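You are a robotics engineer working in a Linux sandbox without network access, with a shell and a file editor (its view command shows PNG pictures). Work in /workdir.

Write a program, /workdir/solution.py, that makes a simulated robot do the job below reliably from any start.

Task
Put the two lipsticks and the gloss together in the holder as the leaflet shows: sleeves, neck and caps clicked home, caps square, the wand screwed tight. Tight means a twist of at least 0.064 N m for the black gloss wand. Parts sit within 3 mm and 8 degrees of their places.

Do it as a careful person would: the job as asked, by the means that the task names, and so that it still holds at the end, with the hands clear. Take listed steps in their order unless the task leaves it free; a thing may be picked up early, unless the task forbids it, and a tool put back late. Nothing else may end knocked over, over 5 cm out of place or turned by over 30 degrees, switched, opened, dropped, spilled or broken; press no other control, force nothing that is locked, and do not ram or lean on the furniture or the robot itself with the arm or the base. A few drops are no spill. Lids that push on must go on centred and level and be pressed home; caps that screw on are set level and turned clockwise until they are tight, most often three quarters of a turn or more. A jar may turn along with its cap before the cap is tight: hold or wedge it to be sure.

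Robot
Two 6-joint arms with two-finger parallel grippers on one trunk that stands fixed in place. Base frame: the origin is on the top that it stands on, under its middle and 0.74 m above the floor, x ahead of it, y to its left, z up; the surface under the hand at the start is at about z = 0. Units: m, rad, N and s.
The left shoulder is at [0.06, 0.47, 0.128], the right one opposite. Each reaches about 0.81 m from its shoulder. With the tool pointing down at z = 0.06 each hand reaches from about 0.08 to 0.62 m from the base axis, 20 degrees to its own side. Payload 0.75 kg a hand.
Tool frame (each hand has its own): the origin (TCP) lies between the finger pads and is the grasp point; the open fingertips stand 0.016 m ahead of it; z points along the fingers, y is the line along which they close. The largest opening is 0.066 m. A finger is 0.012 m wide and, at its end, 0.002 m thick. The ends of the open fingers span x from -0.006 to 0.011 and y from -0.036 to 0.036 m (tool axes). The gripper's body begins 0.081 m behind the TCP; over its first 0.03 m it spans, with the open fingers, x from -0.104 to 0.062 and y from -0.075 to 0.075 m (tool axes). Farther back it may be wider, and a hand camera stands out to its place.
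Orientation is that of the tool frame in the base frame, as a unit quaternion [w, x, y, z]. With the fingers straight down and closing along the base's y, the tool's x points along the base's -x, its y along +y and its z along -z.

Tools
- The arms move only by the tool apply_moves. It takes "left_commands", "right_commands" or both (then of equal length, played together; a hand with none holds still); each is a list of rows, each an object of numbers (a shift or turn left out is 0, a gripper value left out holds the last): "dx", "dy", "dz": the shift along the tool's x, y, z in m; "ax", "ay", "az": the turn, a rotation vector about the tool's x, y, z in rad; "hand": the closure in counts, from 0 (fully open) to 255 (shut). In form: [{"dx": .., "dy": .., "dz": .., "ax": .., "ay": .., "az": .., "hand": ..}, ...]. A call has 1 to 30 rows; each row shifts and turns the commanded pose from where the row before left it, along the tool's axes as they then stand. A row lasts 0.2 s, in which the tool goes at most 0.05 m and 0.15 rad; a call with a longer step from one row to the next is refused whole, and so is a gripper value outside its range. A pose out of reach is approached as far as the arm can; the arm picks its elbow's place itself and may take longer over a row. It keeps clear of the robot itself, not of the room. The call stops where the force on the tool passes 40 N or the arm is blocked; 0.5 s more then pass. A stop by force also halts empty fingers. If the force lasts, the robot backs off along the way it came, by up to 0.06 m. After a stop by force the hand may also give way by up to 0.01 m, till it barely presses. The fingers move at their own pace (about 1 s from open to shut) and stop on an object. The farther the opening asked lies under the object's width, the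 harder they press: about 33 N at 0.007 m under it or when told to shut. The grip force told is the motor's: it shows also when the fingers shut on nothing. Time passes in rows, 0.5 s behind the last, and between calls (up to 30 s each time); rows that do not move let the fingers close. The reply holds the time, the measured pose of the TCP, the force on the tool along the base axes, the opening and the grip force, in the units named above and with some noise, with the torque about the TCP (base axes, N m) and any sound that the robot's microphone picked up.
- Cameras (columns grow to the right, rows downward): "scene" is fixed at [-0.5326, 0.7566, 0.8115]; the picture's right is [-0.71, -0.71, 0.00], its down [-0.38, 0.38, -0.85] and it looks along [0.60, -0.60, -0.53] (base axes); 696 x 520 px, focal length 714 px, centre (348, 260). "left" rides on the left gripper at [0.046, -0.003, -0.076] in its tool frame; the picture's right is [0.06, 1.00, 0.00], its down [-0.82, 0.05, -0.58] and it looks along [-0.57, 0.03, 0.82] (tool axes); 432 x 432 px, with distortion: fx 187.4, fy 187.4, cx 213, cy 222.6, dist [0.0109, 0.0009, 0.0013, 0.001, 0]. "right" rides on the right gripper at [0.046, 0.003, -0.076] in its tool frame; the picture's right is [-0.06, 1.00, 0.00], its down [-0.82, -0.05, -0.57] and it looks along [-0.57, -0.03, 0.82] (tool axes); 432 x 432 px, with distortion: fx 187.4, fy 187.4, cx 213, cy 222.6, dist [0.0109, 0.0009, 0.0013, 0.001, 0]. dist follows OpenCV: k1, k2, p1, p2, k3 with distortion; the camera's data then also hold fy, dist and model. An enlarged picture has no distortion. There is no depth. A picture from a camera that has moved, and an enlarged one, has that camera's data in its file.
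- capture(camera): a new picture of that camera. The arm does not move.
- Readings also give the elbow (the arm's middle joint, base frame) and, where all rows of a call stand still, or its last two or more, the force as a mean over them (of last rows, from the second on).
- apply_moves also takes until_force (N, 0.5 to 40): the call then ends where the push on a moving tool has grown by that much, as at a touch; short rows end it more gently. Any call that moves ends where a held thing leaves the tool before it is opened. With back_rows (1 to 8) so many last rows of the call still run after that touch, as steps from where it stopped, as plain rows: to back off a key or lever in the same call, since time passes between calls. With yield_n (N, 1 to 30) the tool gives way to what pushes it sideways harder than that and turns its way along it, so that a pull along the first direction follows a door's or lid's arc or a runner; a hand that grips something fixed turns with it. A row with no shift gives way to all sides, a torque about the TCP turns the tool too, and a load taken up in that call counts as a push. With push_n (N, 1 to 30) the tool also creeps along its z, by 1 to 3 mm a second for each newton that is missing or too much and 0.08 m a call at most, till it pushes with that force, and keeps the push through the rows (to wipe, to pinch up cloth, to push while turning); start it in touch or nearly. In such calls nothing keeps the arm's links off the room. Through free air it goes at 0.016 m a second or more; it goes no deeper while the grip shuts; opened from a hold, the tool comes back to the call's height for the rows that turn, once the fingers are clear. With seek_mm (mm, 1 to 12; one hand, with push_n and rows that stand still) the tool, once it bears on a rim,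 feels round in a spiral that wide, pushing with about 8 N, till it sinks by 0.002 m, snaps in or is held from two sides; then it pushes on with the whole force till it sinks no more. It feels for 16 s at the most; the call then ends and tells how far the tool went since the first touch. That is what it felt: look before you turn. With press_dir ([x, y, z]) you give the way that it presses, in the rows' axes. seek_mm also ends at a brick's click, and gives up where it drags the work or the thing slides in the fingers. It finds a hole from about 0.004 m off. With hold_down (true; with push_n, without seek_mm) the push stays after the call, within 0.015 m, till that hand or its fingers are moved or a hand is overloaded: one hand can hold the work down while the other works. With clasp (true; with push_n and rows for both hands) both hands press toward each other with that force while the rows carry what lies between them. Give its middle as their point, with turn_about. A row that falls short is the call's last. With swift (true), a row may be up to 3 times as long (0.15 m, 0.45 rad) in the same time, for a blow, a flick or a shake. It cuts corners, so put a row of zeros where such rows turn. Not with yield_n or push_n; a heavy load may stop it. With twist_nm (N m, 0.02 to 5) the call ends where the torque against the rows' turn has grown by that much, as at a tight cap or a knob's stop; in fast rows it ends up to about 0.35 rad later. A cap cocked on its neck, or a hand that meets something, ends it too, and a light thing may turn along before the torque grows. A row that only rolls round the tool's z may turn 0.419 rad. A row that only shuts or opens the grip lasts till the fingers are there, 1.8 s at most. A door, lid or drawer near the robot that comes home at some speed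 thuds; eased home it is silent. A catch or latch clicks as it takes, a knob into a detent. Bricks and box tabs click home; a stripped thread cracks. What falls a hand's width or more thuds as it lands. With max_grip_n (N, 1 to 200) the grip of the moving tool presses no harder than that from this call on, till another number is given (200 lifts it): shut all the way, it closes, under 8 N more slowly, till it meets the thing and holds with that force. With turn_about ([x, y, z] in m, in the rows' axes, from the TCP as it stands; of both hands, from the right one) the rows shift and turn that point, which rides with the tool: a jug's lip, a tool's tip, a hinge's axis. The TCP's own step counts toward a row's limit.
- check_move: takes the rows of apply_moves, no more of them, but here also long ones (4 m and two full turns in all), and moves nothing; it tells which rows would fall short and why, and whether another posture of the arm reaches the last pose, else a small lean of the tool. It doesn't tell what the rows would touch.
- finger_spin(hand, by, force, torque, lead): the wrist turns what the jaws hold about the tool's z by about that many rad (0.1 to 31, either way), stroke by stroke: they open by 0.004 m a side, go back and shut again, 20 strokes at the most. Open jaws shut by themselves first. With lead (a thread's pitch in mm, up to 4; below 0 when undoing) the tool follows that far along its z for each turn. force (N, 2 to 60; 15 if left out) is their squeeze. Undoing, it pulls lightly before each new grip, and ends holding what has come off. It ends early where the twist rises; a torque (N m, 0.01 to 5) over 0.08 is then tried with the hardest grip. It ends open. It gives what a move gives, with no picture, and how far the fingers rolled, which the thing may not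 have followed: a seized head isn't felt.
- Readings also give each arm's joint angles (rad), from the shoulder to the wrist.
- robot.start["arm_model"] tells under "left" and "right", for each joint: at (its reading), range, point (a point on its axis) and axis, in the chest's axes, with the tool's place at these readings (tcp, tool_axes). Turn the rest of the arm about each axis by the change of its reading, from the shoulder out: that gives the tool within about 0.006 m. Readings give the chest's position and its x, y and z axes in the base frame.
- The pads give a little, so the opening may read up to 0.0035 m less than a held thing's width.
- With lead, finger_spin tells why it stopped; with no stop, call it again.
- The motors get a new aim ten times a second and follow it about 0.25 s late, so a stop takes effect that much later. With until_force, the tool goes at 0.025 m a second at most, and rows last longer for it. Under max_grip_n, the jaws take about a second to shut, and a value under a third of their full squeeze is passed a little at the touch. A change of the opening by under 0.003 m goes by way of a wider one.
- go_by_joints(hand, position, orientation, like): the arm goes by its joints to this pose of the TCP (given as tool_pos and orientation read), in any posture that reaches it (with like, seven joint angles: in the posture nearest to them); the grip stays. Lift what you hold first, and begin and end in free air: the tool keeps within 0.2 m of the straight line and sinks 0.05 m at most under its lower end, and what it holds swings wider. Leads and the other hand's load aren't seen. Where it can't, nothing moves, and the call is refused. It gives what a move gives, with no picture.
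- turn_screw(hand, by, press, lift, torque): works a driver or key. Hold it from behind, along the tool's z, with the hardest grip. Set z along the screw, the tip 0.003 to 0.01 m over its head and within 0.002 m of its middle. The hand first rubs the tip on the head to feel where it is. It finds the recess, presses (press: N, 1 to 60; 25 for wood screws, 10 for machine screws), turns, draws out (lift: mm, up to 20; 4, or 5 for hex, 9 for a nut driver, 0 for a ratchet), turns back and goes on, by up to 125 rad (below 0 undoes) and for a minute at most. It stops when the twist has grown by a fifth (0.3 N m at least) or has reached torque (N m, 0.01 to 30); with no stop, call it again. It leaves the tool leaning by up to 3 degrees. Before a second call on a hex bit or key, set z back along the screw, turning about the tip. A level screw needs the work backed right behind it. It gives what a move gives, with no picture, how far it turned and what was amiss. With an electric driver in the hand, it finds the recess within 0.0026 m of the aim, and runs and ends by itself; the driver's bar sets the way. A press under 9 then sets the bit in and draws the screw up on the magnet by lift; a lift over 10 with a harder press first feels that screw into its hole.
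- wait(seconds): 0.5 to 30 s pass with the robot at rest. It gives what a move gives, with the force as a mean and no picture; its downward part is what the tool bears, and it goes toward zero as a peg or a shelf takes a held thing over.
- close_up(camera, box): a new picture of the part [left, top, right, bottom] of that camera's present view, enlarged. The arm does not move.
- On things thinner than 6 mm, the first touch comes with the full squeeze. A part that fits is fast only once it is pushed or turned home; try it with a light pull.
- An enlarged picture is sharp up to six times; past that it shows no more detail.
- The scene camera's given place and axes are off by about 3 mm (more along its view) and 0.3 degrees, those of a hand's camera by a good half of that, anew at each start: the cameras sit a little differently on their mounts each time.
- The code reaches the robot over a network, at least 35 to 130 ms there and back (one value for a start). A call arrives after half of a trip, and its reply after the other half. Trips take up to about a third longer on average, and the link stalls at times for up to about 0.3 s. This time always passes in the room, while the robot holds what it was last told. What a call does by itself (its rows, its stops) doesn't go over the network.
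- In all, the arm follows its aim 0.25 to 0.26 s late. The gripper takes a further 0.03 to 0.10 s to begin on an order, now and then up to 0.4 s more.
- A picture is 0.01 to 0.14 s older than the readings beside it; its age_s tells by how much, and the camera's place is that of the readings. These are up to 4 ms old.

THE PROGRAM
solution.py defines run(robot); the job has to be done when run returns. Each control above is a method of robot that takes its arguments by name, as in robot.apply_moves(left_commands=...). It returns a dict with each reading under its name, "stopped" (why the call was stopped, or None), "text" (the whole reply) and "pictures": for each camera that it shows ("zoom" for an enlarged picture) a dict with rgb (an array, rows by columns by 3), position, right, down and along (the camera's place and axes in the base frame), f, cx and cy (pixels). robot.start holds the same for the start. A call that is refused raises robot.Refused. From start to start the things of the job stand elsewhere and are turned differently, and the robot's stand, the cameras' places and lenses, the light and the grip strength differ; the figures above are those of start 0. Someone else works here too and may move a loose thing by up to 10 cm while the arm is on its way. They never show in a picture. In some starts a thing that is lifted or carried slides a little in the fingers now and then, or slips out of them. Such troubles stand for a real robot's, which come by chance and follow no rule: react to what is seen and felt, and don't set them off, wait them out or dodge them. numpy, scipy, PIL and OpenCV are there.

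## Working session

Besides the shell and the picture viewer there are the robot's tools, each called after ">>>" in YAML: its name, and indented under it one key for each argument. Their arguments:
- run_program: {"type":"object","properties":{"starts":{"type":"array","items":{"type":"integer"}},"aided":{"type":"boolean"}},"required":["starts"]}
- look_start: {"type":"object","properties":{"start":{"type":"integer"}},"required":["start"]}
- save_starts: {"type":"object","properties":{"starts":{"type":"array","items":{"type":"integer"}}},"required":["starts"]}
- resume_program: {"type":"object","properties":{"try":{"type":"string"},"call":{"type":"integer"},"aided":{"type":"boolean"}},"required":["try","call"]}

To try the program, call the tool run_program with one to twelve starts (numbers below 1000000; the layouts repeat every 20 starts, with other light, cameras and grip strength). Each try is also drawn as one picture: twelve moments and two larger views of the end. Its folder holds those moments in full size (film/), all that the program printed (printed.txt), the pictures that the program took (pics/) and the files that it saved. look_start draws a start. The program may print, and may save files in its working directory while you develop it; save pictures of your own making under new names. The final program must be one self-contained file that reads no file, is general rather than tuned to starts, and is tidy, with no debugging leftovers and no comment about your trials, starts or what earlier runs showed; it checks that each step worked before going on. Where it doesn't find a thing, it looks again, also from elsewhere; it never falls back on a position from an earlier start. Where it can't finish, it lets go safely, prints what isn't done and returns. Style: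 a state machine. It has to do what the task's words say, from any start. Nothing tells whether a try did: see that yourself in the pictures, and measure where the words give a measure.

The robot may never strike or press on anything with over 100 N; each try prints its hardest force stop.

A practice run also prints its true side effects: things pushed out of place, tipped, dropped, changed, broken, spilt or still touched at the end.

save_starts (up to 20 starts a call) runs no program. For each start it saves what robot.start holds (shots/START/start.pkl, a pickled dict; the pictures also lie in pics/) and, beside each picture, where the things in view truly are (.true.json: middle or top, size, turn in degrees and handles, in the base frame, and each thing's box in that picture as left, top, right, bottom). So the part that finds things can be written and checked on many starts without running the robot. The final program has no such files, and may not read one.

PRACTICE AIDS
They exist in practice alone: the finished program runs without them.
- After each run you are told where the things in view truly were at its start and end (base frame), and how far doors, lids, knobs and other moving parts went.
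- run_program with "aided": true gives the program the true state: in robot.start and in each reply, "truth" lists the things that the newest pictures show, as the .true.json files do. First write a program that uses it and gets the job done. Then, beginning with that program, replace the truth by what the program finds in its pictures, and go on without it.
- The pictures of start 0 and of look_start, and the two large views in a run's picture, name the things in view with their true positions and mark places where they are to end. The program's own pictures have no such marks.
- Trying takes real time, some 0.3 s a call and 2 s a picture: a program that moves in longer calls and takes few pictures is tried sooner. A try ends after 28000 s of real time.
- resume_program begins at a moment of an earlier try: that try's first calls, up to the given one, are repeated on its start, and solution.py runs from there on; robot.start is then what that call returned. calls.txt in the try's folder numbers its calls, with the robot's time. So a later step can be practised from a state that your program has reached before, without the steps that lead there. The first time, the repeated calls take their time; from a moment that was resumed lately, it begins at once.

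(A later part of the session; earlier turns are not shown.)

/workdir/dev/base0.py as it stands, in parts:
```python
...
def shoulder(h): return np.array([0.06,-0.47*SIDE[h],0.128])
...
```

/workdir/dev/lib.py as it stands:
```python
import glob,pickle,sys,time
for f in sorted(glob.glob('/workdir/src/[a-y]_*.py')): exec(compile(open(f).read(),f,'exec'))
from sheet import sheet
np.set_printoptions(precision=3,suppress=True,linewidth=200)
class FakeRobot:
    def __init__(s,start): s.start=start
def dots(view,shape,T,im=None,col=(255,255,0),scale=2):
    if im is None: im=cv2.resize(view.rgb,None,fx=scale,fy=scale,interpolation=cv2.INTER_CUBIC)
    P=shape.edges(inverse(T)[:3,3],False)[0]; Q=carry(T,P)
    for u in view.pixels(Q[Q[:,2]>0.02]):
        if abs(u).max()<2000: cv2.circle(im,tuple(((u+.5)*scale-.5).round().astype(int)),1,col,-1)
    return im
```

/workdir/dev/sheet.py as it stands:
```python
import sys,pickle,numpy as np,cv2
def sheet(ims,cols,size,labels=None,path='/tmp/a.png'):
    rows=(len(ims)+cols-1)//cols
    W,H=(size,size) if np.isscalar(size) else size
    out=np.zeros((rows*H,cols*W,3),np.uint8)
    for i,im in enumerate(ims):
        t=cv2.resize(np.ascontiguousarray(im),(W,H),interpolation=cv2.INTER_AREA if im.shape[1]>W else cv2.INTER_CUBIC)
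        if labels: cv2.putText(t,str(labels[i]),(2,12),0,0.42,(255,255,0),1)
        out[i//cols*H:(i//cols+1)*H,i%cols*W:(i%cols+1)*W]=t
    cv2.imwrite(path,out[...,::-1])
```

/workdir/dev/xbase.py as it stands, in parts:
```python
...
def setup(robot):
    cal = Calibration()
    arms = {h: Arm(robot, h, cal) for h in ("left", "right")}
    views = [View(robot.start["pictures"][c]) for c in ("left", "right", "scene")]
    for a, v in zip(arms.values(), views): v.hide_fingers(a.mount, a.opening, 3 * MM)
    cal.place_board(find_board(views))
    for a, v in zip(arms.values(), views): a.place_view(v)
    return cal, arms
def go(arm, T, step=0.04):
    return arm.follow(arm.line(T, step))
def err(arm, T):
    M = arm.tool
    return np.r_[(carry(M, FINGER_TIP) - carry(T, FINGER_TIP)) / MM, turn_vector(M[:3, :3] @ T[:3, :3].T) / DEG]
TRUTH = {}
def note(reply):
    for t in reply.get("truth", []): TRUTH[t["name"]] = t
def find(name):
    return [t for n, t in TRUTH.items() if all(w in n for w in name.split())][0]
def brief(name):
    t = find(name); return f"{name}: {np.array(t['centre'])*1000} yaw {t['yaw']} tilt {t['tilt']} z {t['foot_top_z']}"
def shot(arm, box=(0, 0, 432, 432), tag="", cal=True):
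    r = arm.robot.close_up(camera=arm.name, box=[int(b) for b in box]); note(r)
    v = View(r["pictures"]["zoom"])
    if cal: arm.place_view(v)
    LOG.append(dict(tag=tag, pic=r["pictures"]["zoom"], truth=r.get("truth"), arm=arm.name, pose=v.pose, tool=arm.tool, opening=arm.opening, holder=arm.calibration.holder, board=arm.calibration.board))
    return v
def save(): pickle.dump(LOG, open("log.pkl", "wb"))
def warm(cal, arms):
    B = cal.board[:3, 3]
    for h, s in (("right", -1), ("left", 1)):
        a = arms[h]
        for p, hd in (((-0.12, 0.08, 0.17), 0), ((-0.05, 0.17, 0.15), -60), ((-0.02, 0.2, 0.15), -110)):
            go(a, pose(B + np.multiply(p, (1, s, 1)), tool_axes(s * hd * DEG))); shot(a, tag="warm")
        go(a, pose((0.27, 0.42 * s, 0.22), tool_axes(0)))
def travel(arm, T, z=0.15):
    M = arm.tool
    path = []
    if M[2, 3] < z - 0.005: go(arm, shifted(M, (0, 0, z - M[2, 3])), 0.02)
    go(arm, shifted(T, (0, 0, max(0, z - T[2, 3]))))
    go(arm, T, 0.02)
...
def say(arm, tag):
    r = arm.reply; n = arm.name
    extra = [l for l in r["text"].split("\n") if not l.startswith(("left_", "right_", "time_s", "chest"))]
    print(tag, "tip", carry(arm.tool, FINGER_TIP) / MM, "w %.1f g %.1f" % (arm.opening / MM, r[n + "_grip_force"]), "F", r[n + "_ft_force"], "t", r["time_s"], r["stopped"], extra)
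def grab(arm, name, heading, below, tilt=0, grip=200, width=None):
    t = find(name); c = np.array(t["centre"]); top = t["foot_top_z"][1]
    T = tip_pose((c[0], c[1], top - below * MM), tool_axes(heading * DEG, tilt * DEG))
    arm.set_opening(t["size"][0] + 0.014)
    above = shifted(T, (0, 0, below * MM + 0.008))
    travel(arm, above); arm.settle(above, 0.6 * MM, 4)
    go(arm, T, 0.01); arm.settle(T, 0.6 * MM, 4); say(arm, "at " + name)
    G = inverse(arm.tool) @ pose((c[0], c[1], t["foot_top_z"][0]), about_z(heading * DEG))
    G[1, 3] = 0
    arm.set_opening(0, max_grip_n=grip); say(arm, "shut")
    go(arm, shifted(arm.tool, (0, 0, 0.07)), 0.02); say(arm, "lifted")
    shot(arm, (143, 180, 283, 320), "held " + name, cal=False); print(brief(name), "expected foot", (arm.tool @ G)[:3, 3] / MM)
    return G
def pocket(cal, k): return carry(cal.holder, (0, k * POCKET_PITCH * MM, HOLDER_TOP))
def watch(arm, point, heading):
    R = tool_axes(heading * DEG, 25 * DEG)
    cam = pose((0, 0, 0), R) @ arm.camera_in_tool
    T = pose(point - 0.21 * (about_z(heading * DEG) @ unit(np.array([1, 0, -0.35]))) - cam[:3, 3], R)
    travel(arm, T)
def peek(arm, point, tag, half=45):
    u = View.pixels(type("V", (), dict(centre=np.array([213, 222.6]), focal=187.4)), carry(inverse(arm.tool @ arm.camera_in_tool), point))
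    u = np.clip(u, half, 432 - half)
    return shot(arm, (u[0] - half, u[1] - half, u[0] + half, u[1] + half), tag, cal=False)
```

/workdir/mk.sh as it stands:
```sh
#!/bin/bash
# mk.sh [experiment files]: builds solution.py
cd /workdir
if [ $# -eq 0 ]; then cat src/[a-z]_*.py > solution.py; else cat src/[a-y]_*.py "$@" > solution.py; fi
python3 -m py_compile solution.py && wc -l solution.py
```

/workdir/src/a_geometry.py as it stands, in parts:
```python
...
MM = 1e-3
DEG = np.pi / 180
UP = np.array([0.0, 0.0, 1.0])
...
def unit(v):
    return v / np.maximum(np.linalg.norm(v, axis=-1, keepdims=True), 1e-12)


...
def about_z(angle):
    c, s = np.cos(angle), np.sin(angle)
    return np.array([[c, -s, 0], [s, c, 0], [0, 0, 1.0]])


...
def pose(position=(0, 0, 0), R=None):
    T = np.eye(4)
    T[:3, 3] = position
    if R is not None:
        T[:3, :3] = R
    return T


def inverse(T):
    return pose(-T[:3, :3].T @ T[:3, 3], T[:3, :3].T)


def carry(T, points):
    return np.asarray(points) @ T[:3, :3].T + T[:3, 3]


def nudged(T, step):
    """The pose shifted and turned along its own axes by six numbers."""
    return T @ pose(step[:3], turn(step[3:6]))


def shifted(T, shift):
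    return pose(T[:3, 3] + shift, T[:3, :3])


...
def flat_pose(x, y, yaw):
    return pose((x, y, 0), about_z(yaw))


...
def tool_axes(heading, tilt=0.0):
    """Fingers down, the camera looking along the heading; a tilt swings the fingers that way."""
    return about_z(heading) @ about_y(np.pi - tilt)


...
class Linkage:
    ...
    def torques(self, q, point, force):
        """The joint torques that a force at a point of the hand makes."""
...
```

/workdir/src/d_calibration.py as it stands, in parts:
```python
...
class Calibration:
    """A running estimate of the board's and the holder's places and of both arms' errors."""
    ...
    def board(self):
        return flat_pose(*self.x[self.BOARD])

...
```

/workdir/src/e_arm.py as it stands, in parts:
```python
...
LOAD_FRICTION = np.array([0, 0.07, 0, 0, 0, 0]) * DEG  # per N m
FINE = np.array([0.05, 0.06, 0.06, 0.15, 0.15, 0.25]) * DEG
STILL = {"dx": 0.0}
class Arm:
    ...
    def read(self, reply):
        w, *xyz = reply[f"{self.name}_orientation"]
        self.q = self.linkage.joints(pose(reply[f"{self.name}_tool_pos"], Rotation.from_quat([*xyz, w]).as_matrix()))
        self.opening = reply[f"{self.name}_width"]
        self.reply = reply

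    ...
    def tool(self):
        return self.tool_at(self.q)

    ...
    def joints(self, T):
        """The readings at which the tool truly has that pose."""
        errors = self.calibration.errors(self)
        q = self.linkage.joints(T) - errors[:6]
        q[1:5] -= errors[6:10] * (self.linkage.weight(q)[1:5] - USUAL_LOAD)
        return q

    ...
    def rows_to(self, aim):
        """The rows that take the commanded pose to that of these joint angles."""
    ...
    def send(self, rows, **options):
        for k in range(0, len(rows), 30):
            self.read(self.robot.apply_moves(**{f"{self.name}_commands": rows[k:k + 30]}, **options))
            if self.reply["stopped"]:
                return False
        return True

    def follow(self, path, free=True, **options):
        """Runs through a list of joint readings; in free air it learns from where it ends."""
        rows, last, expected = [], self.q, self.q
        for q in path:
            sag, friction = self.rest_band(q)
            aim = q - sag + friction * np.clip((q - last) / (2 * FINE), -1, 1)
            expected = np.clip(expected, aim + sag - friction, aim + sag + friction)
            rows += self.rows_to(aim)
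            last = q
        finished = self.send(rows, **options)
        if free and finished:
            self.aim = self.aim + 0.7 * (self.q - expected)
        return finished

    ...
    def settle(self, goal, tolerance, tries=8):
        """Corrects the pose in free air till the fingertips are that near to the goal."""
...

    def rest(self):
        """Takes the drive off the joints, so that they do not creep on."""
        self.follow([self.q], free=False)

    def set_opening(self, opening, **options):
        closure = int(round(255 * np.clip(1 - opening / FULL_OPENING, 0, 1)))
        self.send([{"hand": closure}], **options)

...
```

```bash
cd /workdir; python3 - <<'E'
s=open('dev/xbase.py').read()
s=s.replace('''def find(name):
    return [t for n, t in TRUTH.items() if all(w in n for w in name.split())][0]''','''CAL = []
def find(name):
    t = dict([t for n, t in TRUTH.items() if all(w in n for w in name.split())][0])
    b = TRUTH["green work board"]
    M = CAL[0].board @ inverse(flat_pose(*b["centre"][:2], (b["yaw"] + 90) * DEG))
    t["centre"] = carry(M, t["centre"])
    return t''')
s=s.replace("    cal = Calibration()\n","    cal = Calibration(); CAL.append(cal)\n")
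s=s.replace("point - 0.21 * (about_z(heading * DEG) @ unit(np.array([1, 0, -0.35])))","point - 0.34 * (about_z(heading * DEG) @ unit(np.array([1, 0, -0.55])))")
s=s.replace('''("left_", "right_", "time_s", "chest"))]''','''("left", "right", "time_s", "chest", "stops so", "stopped"))]''')
s=s.replace('def peek(arm, point, tag, half=45)','def peek(arm, point, tag, half=36)')
open('dev/xbase.py','w').write(s)
s=open('src/e_arm.py').read()
s=s.replace('''            if self.reply["stopped"]:
                return False''','''            if self.reply["stopped"]:
                self.aim = self.q.copy()
                return False''')
open('src/e_arm.py','w').write(s)
E
./mk.sh dev/xbase.py dev/ex6.py
```

```text
709 solution.py
```

>>> run_program:
  starts: [9]
  aided: true

```text
start 9: the program ran to its end; ended at 102 s after 76 calls; force stops 0; side effects: none; picture: runs/009_start9/film.png
truly, at the start (base frame, m): garnet lipstick case middle [0.188, 0.07, 0.02], turned -36.0 degrees; garnet lipstick bullet middle [0.444, 0.023, 0.018], turned 106.0 degrees; petal lipstick case middle [0.383, -0.012, 0.02], turned -32.0 degrees; petal lipstick bullet middle [0.381, -0.084, 0.026], turned 132.0 degrees; coral gloss tube middle [0.365, -0.273, 0.041], turned 158.0 degrees; gold twist sleeve middle [0.416, 0.268, 0.024], turned 42.0 degrees; garnet lipstick cap middle [0.396, 0.107, 0.034], turned -46.0 degrees; silver twist sleeve middle [0.407, 0.048, 0.032], turned -87.0 degrees; petal lipstick cap middle [0.191, 0.121, 0.034], turned 122.0 degrees; white wiper neck middle [0.436, -0.017, 0.011], turned -164.0 degrees; black gloss wand middle [0.38, -0.225, 0.06], turned 90.0 degrees; steel lipstick holder middle [0.29, -0.01, 0.019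], turned -90.0 degrees; green work board middle [0.3, -0.01, 0.035], turned -90.0 degrees; lip set leaflet middle [0.565, -0.01, 0.133], turned -90.0 degrees; white wash cloth middle [0.255, -0.442, 0.019]
truly, at the end (base frame, m): garnet lipstick case middle [0.29, 0.048, 0.03], turned 0.0 degrees; garnet lipstick bullet middle [0.444, 0.023, 0.018], turned 106.0 degrees; petal lipstick case middle [0.383, -0.012, 0.02], turned -32.0 degrees; petal lipstick bullet middle [0.381, -0.084, 0.026], turned 132.0 degrees; coral gloss tube middle [0.365, -0.273, 0.041], turned 158.0 degrees; gold twist sleeve middle [0.29, 0.048, 0.048], turned 44.0 degrees; garnet lipstick cap middle [0.396, 0.107, 0.034], turned -46.0 degrees; silver twist sleeve middle [0.407, 0.048, 0.032], turned -87.0 degrees; petal lipstick cap middle [0.191, 0.121, 0.034], turned 122.0 degrees; white wiper neck middle [0.436, -0.017, 0.011], turned -164.0 degrees; black gloss wand middle [0.38, -0.225, 0.06], turned 90.0 degrees; steel lipstick holder middle [0.29, -0.01, 0.019], turned -90.0 degrees; green work board middle [0.3, -0.01, 0.035], turned -90.0 degrees; lip set leaflet middle [0.565, -0.01, 0.133], turned -90.0 degrees; white wash cloth middle [0.255, -0.442, 0.019]
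one []
garnet case: [183.38  67.82  88.  ] yaw -36.0 tilt 1 z [0.075, 0.1] expected foot [183.83  67.98  74.93]
[ 0.35  0.23 -0.02  0.03  0.    0.04]
garnet case: [287.26  44.99  46.  ] yaw 0.0 tilt 0 z [0.034, 0.058]
[-0.11  0.18 -1.14  0.16 -0.    0.19] [-0.4, 0.1, 3.4] [286.37  45.19  29.86]
[-0.15 -0.52  0.37 -0.19 -0.02  0.1 ] [1.2, -4.1, 5.8] [286.35  44.4   28.37]
[ 0.2  -0.21 -0.55 -0.18 -0.03  0.14] [0.9, -1.3, 4.2] [286.7   44.71  24.45]
[ 0.04 -0.   -0.26 -0.17 -0.04  0.17] [1.5, -1.6, 3.9] [286.54  44.93  21.74]
[ 0.07  0.01  0.33 -0.16 -0.05  0.19] [0.9, -1.8, 4.0] [286.57  44.94  19.33]
[ 0.09 -0.28  1.92 -0.16 -0.05  0.2 ] [1.7, -1.5, 7.9] [286.59  44.65  17.92]
[ 0.09 -0.28  4.82 -0.16 -0.05  0.21] [1.8, -2.0, 17.3] [286.6   44.65  17.82]
down tip [286.67  44.68  34.11] w 21.5 g 26.0 F [1.8, -2.0, 17.3] t 65.0 None []
garnet case: [286.26  44.98  30.  ] yaw 0.0 tilt 0 z [0.018, 0.042]
open tip [287.21  44.98  33.97] w 36.2 g 0.0 F [-0.5, 2.0, -1.2] t 67.0 None []
garnet case: [286.26  44.98  30.  ] yaw 0.0 tilt 0 z [0.018, 0.042]
garnet case: [286.26  44.98  30.  ] yaw 0.0 tilt 0 z [0.018, 0.042]
at gold sleeve tip [411.57 265.41  38.06] w 30.5 g 0.1 F [1.5, -1.1, 3.5] t 78.8 None []
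shut tip [411.24 265.6   37.58] w 14.8 g 26.0 F [-0.9, -1.3, 4.3] t 80.0 None []
lifted tip [409.8  265.37 103.86] w 14.8 g 25.5 F [-0.2, 0.1, -7.0] t 81.8 None []
gold sleeve: [410.48 266.42  90.  ] yaw 42.0 tilt 1 z [0.066, 0.114] expected foot [409.35 265.36  65.8 ]
[-0.11 -0.35  0.28 -0.17  0.02 -0.03]
gold sleeve: [287.36  44.94  71.  ] yaw 44.0 tilt 0 z [0.047, 0.095]
[ 0.23 -0.23  3.14 -0.16 -0.1  -0.03] [-0.5, 2.1, 2.0] [286.87  44.58  46.14] False
[-0.2   0.39  3.86 -0.05  0.01 -0.01] [1.6, -1.2, 4.4] [286.36  45.28  43.86] False
[ 0.18 -0.13  4.33 -0.15 -0.11  0.02] [0.9, -2.1, 4.6] [286.83  44.69  41.33] False
down tip [286.83  44.9   79.39] w 14.8 g 25.9 F [0.9, -2.1, 4.6] t 96.6 None []
gold sleeve: [287.36  44.94  66.  ] yaw 44.0 tilt 0 z [0.042, 0.09]
seek tip [287.84  44.23  58.27] w 14.9 g 26.0 F [0.7, -0.3, 2.6] t 100.0 stopped in row 5 (left hand): it sank and bears again, or is held from two sides; the commanded pose is now the measured one ['the left tool went since the first touch: [0.0009, -0.0003, -0.0037]', 'heard: snap']
gold sleeve: [287.36  43.94  48.  ] yaw 44.0 tilt 1 z [0.024, 0.072]
open tip [287.54  44.04  58.37] w 29.6 g 0.1 F [1.3, -3.6, 0.7] t 101.6 None []
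gold sleeve: [286.36  44.94  48.  ] yaw 44.0 tilt 0 z [0.024, 0.072]
```

```bash
cd /workdir; cat >> dev/xbase.py <<'E'
def down_dir(arm): return [float(v) for v in -arm.tool[2, :3]]
def put(arm, G, name, k, rim, heading, depth, push=12, off=(0, 0), seek=3, release=True, watcher=None):
    cal = arm.calibration
    def target():
        P = pocket(cal, k); P[2] = rim * MM; P[:2] += np.array(off) * MM
        return pose(P + (0, 0, 0.003), about_z(heading * DEG + cal.x[5])) @ inverse(G)
    travel(arm, shifted(target(), (0, 0, 0.015))); shot(arm, (113, 130, 313, 330), "over " + name)
    T = target(); go(arm, T, 0.01); arm.settle(T, 0.5 * MM); print("PUT", name, err(arm, T))
    for step in range(int((depth + 3) / 3) + 3):
        T = shifted(T, (0, 0, -0.003))
        arm.follow([arm.joints(T)], free=False); e = err(arm, T)
        print("   ", e[:3], arm.reply[arm.name + "_ft_force"], "foot z %.1f" % ((arm.tool @ G)[2, 3] / MM), "SNAP" if "heard" in arm.reply["text"] else "")
        if e[2] > 6 or (arm.tool @ G)[2, 3] < (rim - depth + 0.5) * MM: break
    if push:
        arm.send([STILL] * 5, push_n=push, press_dir=down_dir(arm), **(dict(seek_mm=seek) if seek else {})); say(arm, "seek")
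    shot(arm, (143, 180, 283, 320), "in " + name, cal=False); print(brief(name))
    if release: let_go(arm, name)
def let_go(arm, name):
    arm.rest(); arm.set_opening(find(name)["size"][0] + 0.012, max_grip_n=200)
    go(arm, shifted(arm.tool, (0, 0, 0.04)), 0.015); shot(arm, (113, 130, 313, 330), "after " + name); print("END", brief(name))
def park(arm): travel(arm, pose((0.27, 0.42 * np.sign(arm.linkage.shoulder[1]), 0.22), tool_axes(0)), 0.17)
E
cat > dev/ex7.py <<'E'
def run(robot):
    note(robot.start)
    cal, arms = setup(robot); L, R = arms["left"], arms["right"]
    warm(cal, arms)
    G = grab(L, "garnet case", -36, 8); put(L, G, "garnet case", 1, 30, 0, 12, push=0)
    G = grab(L, "gold sleeve", 0, 10); put(L, G, "gold sleeve", 1, 42, -40, 18, push=8, seek=0); park(L)
    G = grab(R, "petal bullet", 50, 14, tilt=15); put(R, G, "petal bullet", 1, 72, 66, 20, push=0); park(R)
    G = grab(L, "garnet cap", -46, 14); put(L, G, "garnet cap", 1, 72, 0, 30, push=12); park(L)
    G = grab(R, "coral tube", -22, 14); put(R, G, "coral tube", -1, 30, 0, 14, push=0)
    G = grab(R, "wiper neck", 50, 7, tilt=20); put(R, G, "wiper neck", -1, find("coral tube")["foot_top_z"][1] / MM, 60, 10, push=12)
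    G = grab(R, "gloss wand", 0, 14)
    save()
E
./mk.sh dev/xbase.py dev/ex7.py
```

```text
709 solution.py
```

>>> run_program:
  starts: [9]
  aided: true

```text
start 9: the program ran to its end; ended at 315 s after 262 calls; force stops 0; side effects: gloss wand is still touched; picture: runs/010_start9/film.png
truly, at the start (base frame, m): garnet lipstick case middle [0.188, 0.07, 0.02], turned -36.0 degrees; garnet lipstick bullet middle [0.444, 0.023, 0.018], turned 106.0 degrees; petal lipstick case middle [0.383, -0.012, 0.02], turned -32.0 degrees; petal lipstick bullet middle [0.381, -0.084, 0.026], turned 132.0 degrees; coral gloss tube middle [0.365, -0.273, 0.041], turned 158.0 degrees; gold twist sleeve middle [0.416, 0.268, 0.024], turned 42.0 degrees; garnet lipstick cap middle [0.396, 0.107, 0.034], turned -46.0 degrees; silver twist sleeve middle [0.407, 0.048, 0.032], turned -87.0 degrees; petal lipstick cap middle [0.191, 0.121, 0.034], turned 122.0 degrees; white wiper neck middle [0.436, -0.017, 0.011], turned -164.0 degrees; black gloss wand middle [0.38, -0.225, 0.06], turned 90.0 degrees; steel lipstick holder middle [0.29, -0.01, 0.019], turned -90.0 degrees; green work board middle [0.3, -0.01, 0.035], turned -90.0 degrees; lip set leaflet middle [0.565, -0.01, 0.133], turned -90.0 degrees; white wash cloth middle [0.255, -0.442, 0.019]
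truly, at the end (base frame, m): garnet lipstick case middle [0.29, 0.048, 0.03], turned 0.0 degrees; garnet lipstick bullet middle [0.444, 0.023, 0.018], turned 106.0 degrees; petal lipstick case middle [0.383, -0.012, 0.02], turned -32.0 degrees; petal lipstick bullet middle [0.29, 0.048, 0.07], turned 142.0 degrees; coral gloss tube middle [0.29, -0.068, 0.051], turned 180.0 degrees; gold twist sleeve middle [0.29, 0.048, 0.048], turned 3.0 degrees; garnet lipstick cap middle [0.29, 0.048, 0.068], turned 0.0 degrees; silver twist sleeve middle [0.407, 0.048, 0.032], turned -87.0 degrees; petal lipstick cap middle [0.191, 0.121, 0.034], turned 122.0 degrees; white wiper neck middle [0.29, -0.068, 0.087], turned -142.0 degrees; black gloss wand middle [0.38, -0.227, 0.127], turned 90.0 degrees; green work board middle [0.3, -0.01, 0.035], turned -90.0 degrees; steel lipstick holder middle [0.29, -0.01, 0.019], turned -90.0 degrees; lip set leaflet middle [0.565, -0.01, 0.133], turned -90.0 degrees; white wash cloth middle [0.255, -0.442, 0.019]
: [0.0, 0.0006, -0.0009]', 'heard: snap']
garnet cap: [285.47  44.7   67.  ] yaw 0.0 tilt 1 z [0.042, 0.093]
END garnet cap: [285.51  44.69  68.  ] yaw 0.0 tilt 0 z [0.042, 0.093]
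at coral tube tip [ 361.33 -276.48   59.66] w 32.5 g 0.1 F [-4.6, -3.6, -1.3] t 222.5 None []
shut tip [ 361.53 -276.28   59.86] w 18.6 g 25.9 F [-3.0, -3.1, -0.2] t 223.7 None []
lifted tip [ 362.03 -276.02  128.14] w 18.6 g 25.9 F [1.5, -0.3, -7.1] t 225.6 None []
coral tube: [ 361.44 -278.09  110.  ] yaw 156.0 tilt 1 z [0.077, 0.143] expected foot [ 362.06 -275.95   76.49]
PUT coral tube [ 0.18  0.   -0.31 -0.05 -0.1  -0.16]
    [0.49 0.67 1.28] [1.8, 3.2, 3.4] foot z 31.3 
    [0.9  0.73 1.77] [3.2, 5.2, 3.6] foot z 28.8 
    [0.88 0.66 2.76] [3.2, 1.7, 3.9] foot z 26.8 
    [1.   0.56 3.26] [1.8, 1.6, 4.6] foot z 24.3 
    [0.68 0.58 3.16] [1.0, 2.5, 4.3] foot z 21.2 
    [0.74 0.54 3.57] [1.0, 1.3, 4.1] foot z 18.6 
    [0.76 0.78 6.37] [3.1, 6.1, 15.0] foot z 18.4 
coral tube: [285.84 -71.17  51.  ] yaw 179.0 tilt 0 z [0.018, 0.084]
END coral tube: [285.78 -71.15  51.  ] yaw 179.0 tilt 0 z [0.018, 0.084]
at wiper neck tip [432.06 -19.58  14.97] w 31.7 g 0.1 F [-5.4, -5.8, -2.7] t 259.9 None []
shut tip [432.27 -19.47  15.27] w 11.5 g 26.4 F [-4.2, -4.2, 0.2] t 261.2 None []
lifted tip [431.27 -18.84  78.9 ] w 11.5 g 25.9 F [-1.1, -0.5, -5.5] t 263.0 None []
wiper neck: [431.65 -19.77  75.  ] yaw -164.0 tilt 0 z [0.064, 0.086] expected foot [430.94 -19.2   63.93]
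PUT wiper neck [ 0.23 -0.33  0.17 -0.06  0.    0.11]
    [0.47 1.4  0.57] [-0.2, 1.8, 3.8] foot z 84.6 
    [0.76 1.96 3.07] [2.2, 4.4, 4.4] foot z 84.1 
    [1.16 3.01 5.41] [0.5, -0.1, 9.9] foot z 83.4 
    [0.22 1.18 1.38] [0.5, 1.6, 6.4] foot z 76.4 SNAP
    [0.32 1.98 4.29] [0.5, 0.9, 8.1] foot z 76.3 
    [1.33 3.47 6.7 ] [2.0, 2.5, 13.4] foot z 75.7 
seek tip [286.18 -67.1   89.91] w 11.1 g 25.6 F [-3.3, -9.7, 11.1] t 293.6 None ['the right tool went since the first touch: [-0.0015, 0.0001, -0.0011]']
wiper neck: [285.8  -67.11  87.  ] yaw -141.0 tilt 3 z [0.076, 0.099]
END wiper neck: [285.76 -71.12  87.  ] yaw -142.0 tilt 0 z [0.076, 0.098]
at gloss wand tip [ 376.17 -227.55   89.41] w 33.2 g 0.0 F [8.5, 5.7, -0.2] t 312.4 None []
shut tip [ 376.07 -227.55   89.41] w 17.6 g 25.0 F [4.9, 4.0, 0.2] t 313.4 None []
lifted tip [ 375.81 -227.98  156.32] w 17.6 g 25.9 F [1.4, 0.2, -6.5] t 315.2 None []
gloss wand: [ 376.16 -229.9   127.  ] yaw 90.0 tilt 0 z [0.083, 0.171] expected foot [ 375.42 -228.25   82.91]
```

```bash
cd /workdir; cut -c1-250 runs/010_start9/printed.txt | head -90
```

```text
at garnet case tip [185.28  67.34  23.47] w 36.0 g 0.1 F [2.0, -6.7, -1.9] t 44.9 None []
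shut tip [185.    67.06  23.18] w 21.4 g 25.9 F [3.9, -11.0, -0.4] t 45.9 None []
lifted tip [183.69  67.6   89.75] w 21.4 g 26.3 F [0.2, 0.5, -6.5] t 47.7 None []
garnet case: [183.23  67.78  87.  ] yaw -36.0 tilt 0 z [0.074, 0.099] expected foot [183.24  67.98  74.29]
PUT garnet case [-0.55 -0.38  0.38  0.02  0.08 -0.09]
    [-0.08 -0.16  0.03] [1.1, -1.6, 3.7] foot z 30.0 
    [-0.04 -0.19  1.43] [2.1, -2.8, 9.2] foot z 28.4 
    [0.2  0.07 0.3 ] [-0.2, -1.9, 4.1] foot z 24.3 
    [ 0.14  0.09 -0.11] [1.0, -1.6, 3.3] foot z 20.9 
    [0.27 0.49 0.17] [1.3, -2.4, 3.8] foot z 18.2 
garnet case: [286.13  44.97  30.  ] yaw 0.0 tilt 0 z [0.018, 0.042]
END garnet case: [286.08  44.93  30.  ] yaw 0.0 tilt 0 z [0.018, 0.042]
at gold sleeve tip [409.95 266.02  36.89] w 30.2 g 0.0 F [0.1, 0.1, -6.9] t 82.4 None []
shut tip [410.79 265.28  38.46] w 14.7 g 25.7 F [2.7, -1.8, 0.1] t 83.9 None []
lifted tip [410.55 264.9  108.31] w 14.7 g 25.8 F [0.0, -1.1, -6.8] t 85.7 None []
gold sleeve: [411.22 265.42  94.  ] yaw 42.0 tilt 0 z [0.07, 0.118] expected foot [411.99 264.8   71.42]
PUT gold sleeve [-0.08  0.79 -0.61  0.15 -0.01  0.13]
    [-0.03 -0.96  2.42] [-1.4, 1.5, 2.3] foot z 44.4 
    [ 0.33 -1.    3.19] [1.3, -2.0, 3.6] foot z 42.2 
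    [ 0.59 -1.19  4.35] [1.2, -2.4, 5.2] foot z 40.4 
    [ 0.22 -0.35  3.62] [1.2, -2.3, 4.4] foot z 36.6 
    [ 0.21 -0.35  4.04] [1.4, -2.0, 2.9] foot z 34.0 
    [ 0.41 -0.86  4.21] [0.7, -2.2, 3.7] foot z 31.2 
    [ 0.59 -0.64  3.56] [0.2, -1.6, 5.2] foot z 27.6 
    [0.27 0.2  3.96] [2.1, -0.9, 3.9] foot z 25.0 
    [0.62 0.06 5.74] [1.1, -0.7, 7.5] foot z 23.7 SNAP
seek tip [286.72  45.37  60.08] w 14.7 g 26.1 F [0.4, 0.4, 12.3] t 108.7 None []
gold sleeve: [287.03  44.02  48.  ] yaw 3.0 tilt 1 z [0.024, 0.072]
END gold sleeve: [286.    44.95  48.  ] yaw 3.0 tilt 0 z [0.024, 0.072]
at petal bullet tip [377.69 -86.78  29.4 ] w 26.0 g 0.1 F [-1.7, -3.3, -3.9] t 133.9 None []
shut tip [378.56 -86.74  31.1 ] w 10.8 g 25.8 F [1.5, 1.8, -0.3] t 134.9 None []
lifted tip [379.79 -85.96  98.95] w 10.8 g 25.6 F [1.0, 0.5, -6.5] t 136.7 None []
petal bullet: [380.53 -85.67  95.  ] yaw 127.0 tilt 3 z [0.077, 0.113] expected foot [379.87 -86.03  77.55]
PUT petal bullet [-0.08 -0.08 -0.41 -0.19  0.09 -0.23]
    [-0.05  0.04  2.79] [3.6, 5.9, 1.5] foot z 74.8 
    [0.22 0.28 1.99] [1.7, 2.2, 4.0] foot z 71.0 
    [0.13 0.44 2.2 ] [1.7, 1.7, 4.0] foot z 68.2 
    [-0.09  0.24  1.8 ] [0.2, 1.5, 4.6] foot z 64.8 
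    [0.29 1.14 1.21] [1.4, 2.2, 4.9] foot z 61.2 
    [0.07 0.53 1.51] [0.9, 3.2, 4.7] foot z 58.5 
    [-0.25 -0.12  0.52] [-0.6, -1.6, 2.3] foot z 54.5 
    [0.34 0.88 3.01] [0.3, 0.7, 6.6] foot z 54.0 
    [0.76 1.75 5.91] [1.9, 3.0, 10.0] foot z 53.9 
    [1.3  3.1  9.01] [3.5, 6.9, 14.6] foot z 54.0 
petal bullet: [286.63  47.84  70.  ] yaw 142.0 tilt 3 z [0.051, 0.088]
END petal bullet: [285.49  44.68  70.  ] yaw 142.0 tilt 0 z [0.052, 0.088]
at garnet cap tip [391.3  103.52  45.04] w 35.8 g 0.1 F [3.6, -3.8, -3.8] t 178.3 None []
shut tip [391.64 102.87  45.74] w 21.3 g 26.0 F [1.9, -1.4, 0.6] t 179.6 None []
lifted tip [390.29 103.33 112.96] w 21.3 g 26.0 F [0.7, -0.4, -5.9] t 181.4 None []
garnet cap: [389.32 103.98 101.  ] yaw -46.0 tilt 1 z [0.076, 0.127] expected foot [390.11 103.48  75.92]
PUT garnet cap [-0.34 -0.27 -0.02  0.04  0.07  0.14]
    [ 0.37  0.02 -0.49] [4.0, -6.4, 3.9] foot z 71.5 
    [-0.46  1.37 -1.49] [2.0, -2.7, 3.0] foot z 67.5 
    [-0.67  0.96 -0.26] [-4.2, 9.4, 0.2] foot z 65.7 
    [-0.19 -0.3   1.02] [0.5, -0.9, 4.2] foot z 64.0 
    [-0.22 -0.04  1.13] [0.2, -0.1, 3.7] foot z 61.1 
    [-0.38  0.61  0.62] [2.4, -5.5, 3.4] foot z 57.6 
    [-0.15  0.11 -0.7 ] [-0.7, 3.6, 2.0] foot z 53.3 
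    [-0.12 -0.27  1.7 ] [5.1, -9.8, 1.9] foot z 52.7 
    [ 0.43 -0.41  1.2 ] [-0.4, 1.9, 2.7] foot z 49.2 
    [ 0.26 -0.7   2.19] [1.0, -1.2, 4.5] foot z 47.2 
    [-0.02 -0.06  1.37] [1.1, -2.2, 4.0] foot z 43.4 
    [ 0.36 -0.52  3.04] [2.8, -4.7, 10.9] foot z 42.0 
seek tip [286.28  44.57  78.33] w 21.3 g 26.6 F [2.0, -5.7, 6.0] t 201.8 stopped in row 5 (left hand): it sank and bears again, or is held from two sides; the commanded pose is now the measured one ['the left tool went since the first touch: [0.0, 0.
garnet cap: [285.47  44.7   67.  ] yaw 0.0 tilt 1 z [0.042, 0.093]
END garnet cap: [285.51  44.69  68.  ] yaw 0.0 tilt 0 z [0.042, 0.093]
at coral tube tip [ 361.33 -276.48   59.66] w 32.5 g 0.1 F [-4.6, -3.6, -1.3] t 222.5 None []
shut tip [ 361.53 -276.28   59.86] w 18.6 g 25.9 F [-3.0, -3.1, -0.2] t 223.7 None []
lifted tip [ 362.03 -276.02  128.14] w 18.6 g 25.9 F [1.5, -0.3, -7.1] t 225.6 None []
coral tube: [ 361.44 -278.09  110.  ] yaw 156.0 tilt 1 z [0.077, 0.143] expected foot [ 362.06 -275.95   76.49]
PUT coral tube [ 0.18  0.   -0.31 -0.05 -0.1  -0.16]
    [0.49 0.67 1.28] [1.8, 3.2, 3.4] foot z 31.3 
    [0.9  0.73 1.77] [3.2, 5.2, 3.6] foot z 28.8 
    [0.88 0.66 2.76] [3.2, 1.7, 3.9] foot z 26.8 
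    [1.   0.56 3.26] [1.8, 1.6, 4.6] foot z 24.3 
    [0.68 0.58 3.16] [1.0, 2.5, 4.3] foot z 21.2 
    [0.74 0.54 3.57] [1.0, 1.3, 4.1] foot z 18.6 
    [0.76 0.78 6.37] [3.1, 6.1, 15.0] foot z 18.4 
coral tube: [285.84 -71.17  51.  ] yaw 179.0 tilt 0 z [0.018, 0.084]
END coral tube: [285.78 -71.15  51.  ] yaw 179.0 tilt 0 z [0.018, 0.084]
at wiper neck tip [432.06 -19.58  14.97] w 31.7 g 0.1 F [-5.4, -5.8, -2.7] t 259.9 None []
shut tip [432.27 -19.47  15.27] w 11.5 g 26.4 F [-4.2, -4.2, 0.2] t 261.2 None []
lifted tip [431.27 -18.84  78.9 ] w 11.5 g 25.9 F [-1.1, -0.5, -5.5] t 263.0 None []
wiper neck: [431.65 -19.77  75.  ] yaw -164.0 tilt 0 z [0.064, 0.086] expected foot [430.94 -19.2   63.93]
PUT wiper neck [ 0.23 -0.33  0.17 -0.06  0.    0.11]
    [0.47 1.4  0.57] [-0.2, 1.8, 3.8] foot z 84.6 
    [0.76 1.96 3.07] [2.2, 4.4, 4.4] foot z 84.1 
    [1.16 3.01 5.41] [0.5, -0.1, 9.9] foot z 83.4 
    [0.22 1.18 1.38] [0.5, 1.6, 6.4] foot z 76.4 SNAP
    [0.32 1.98 4.29] [0.5, 0.9, 8.1] foot z 76.3 
```

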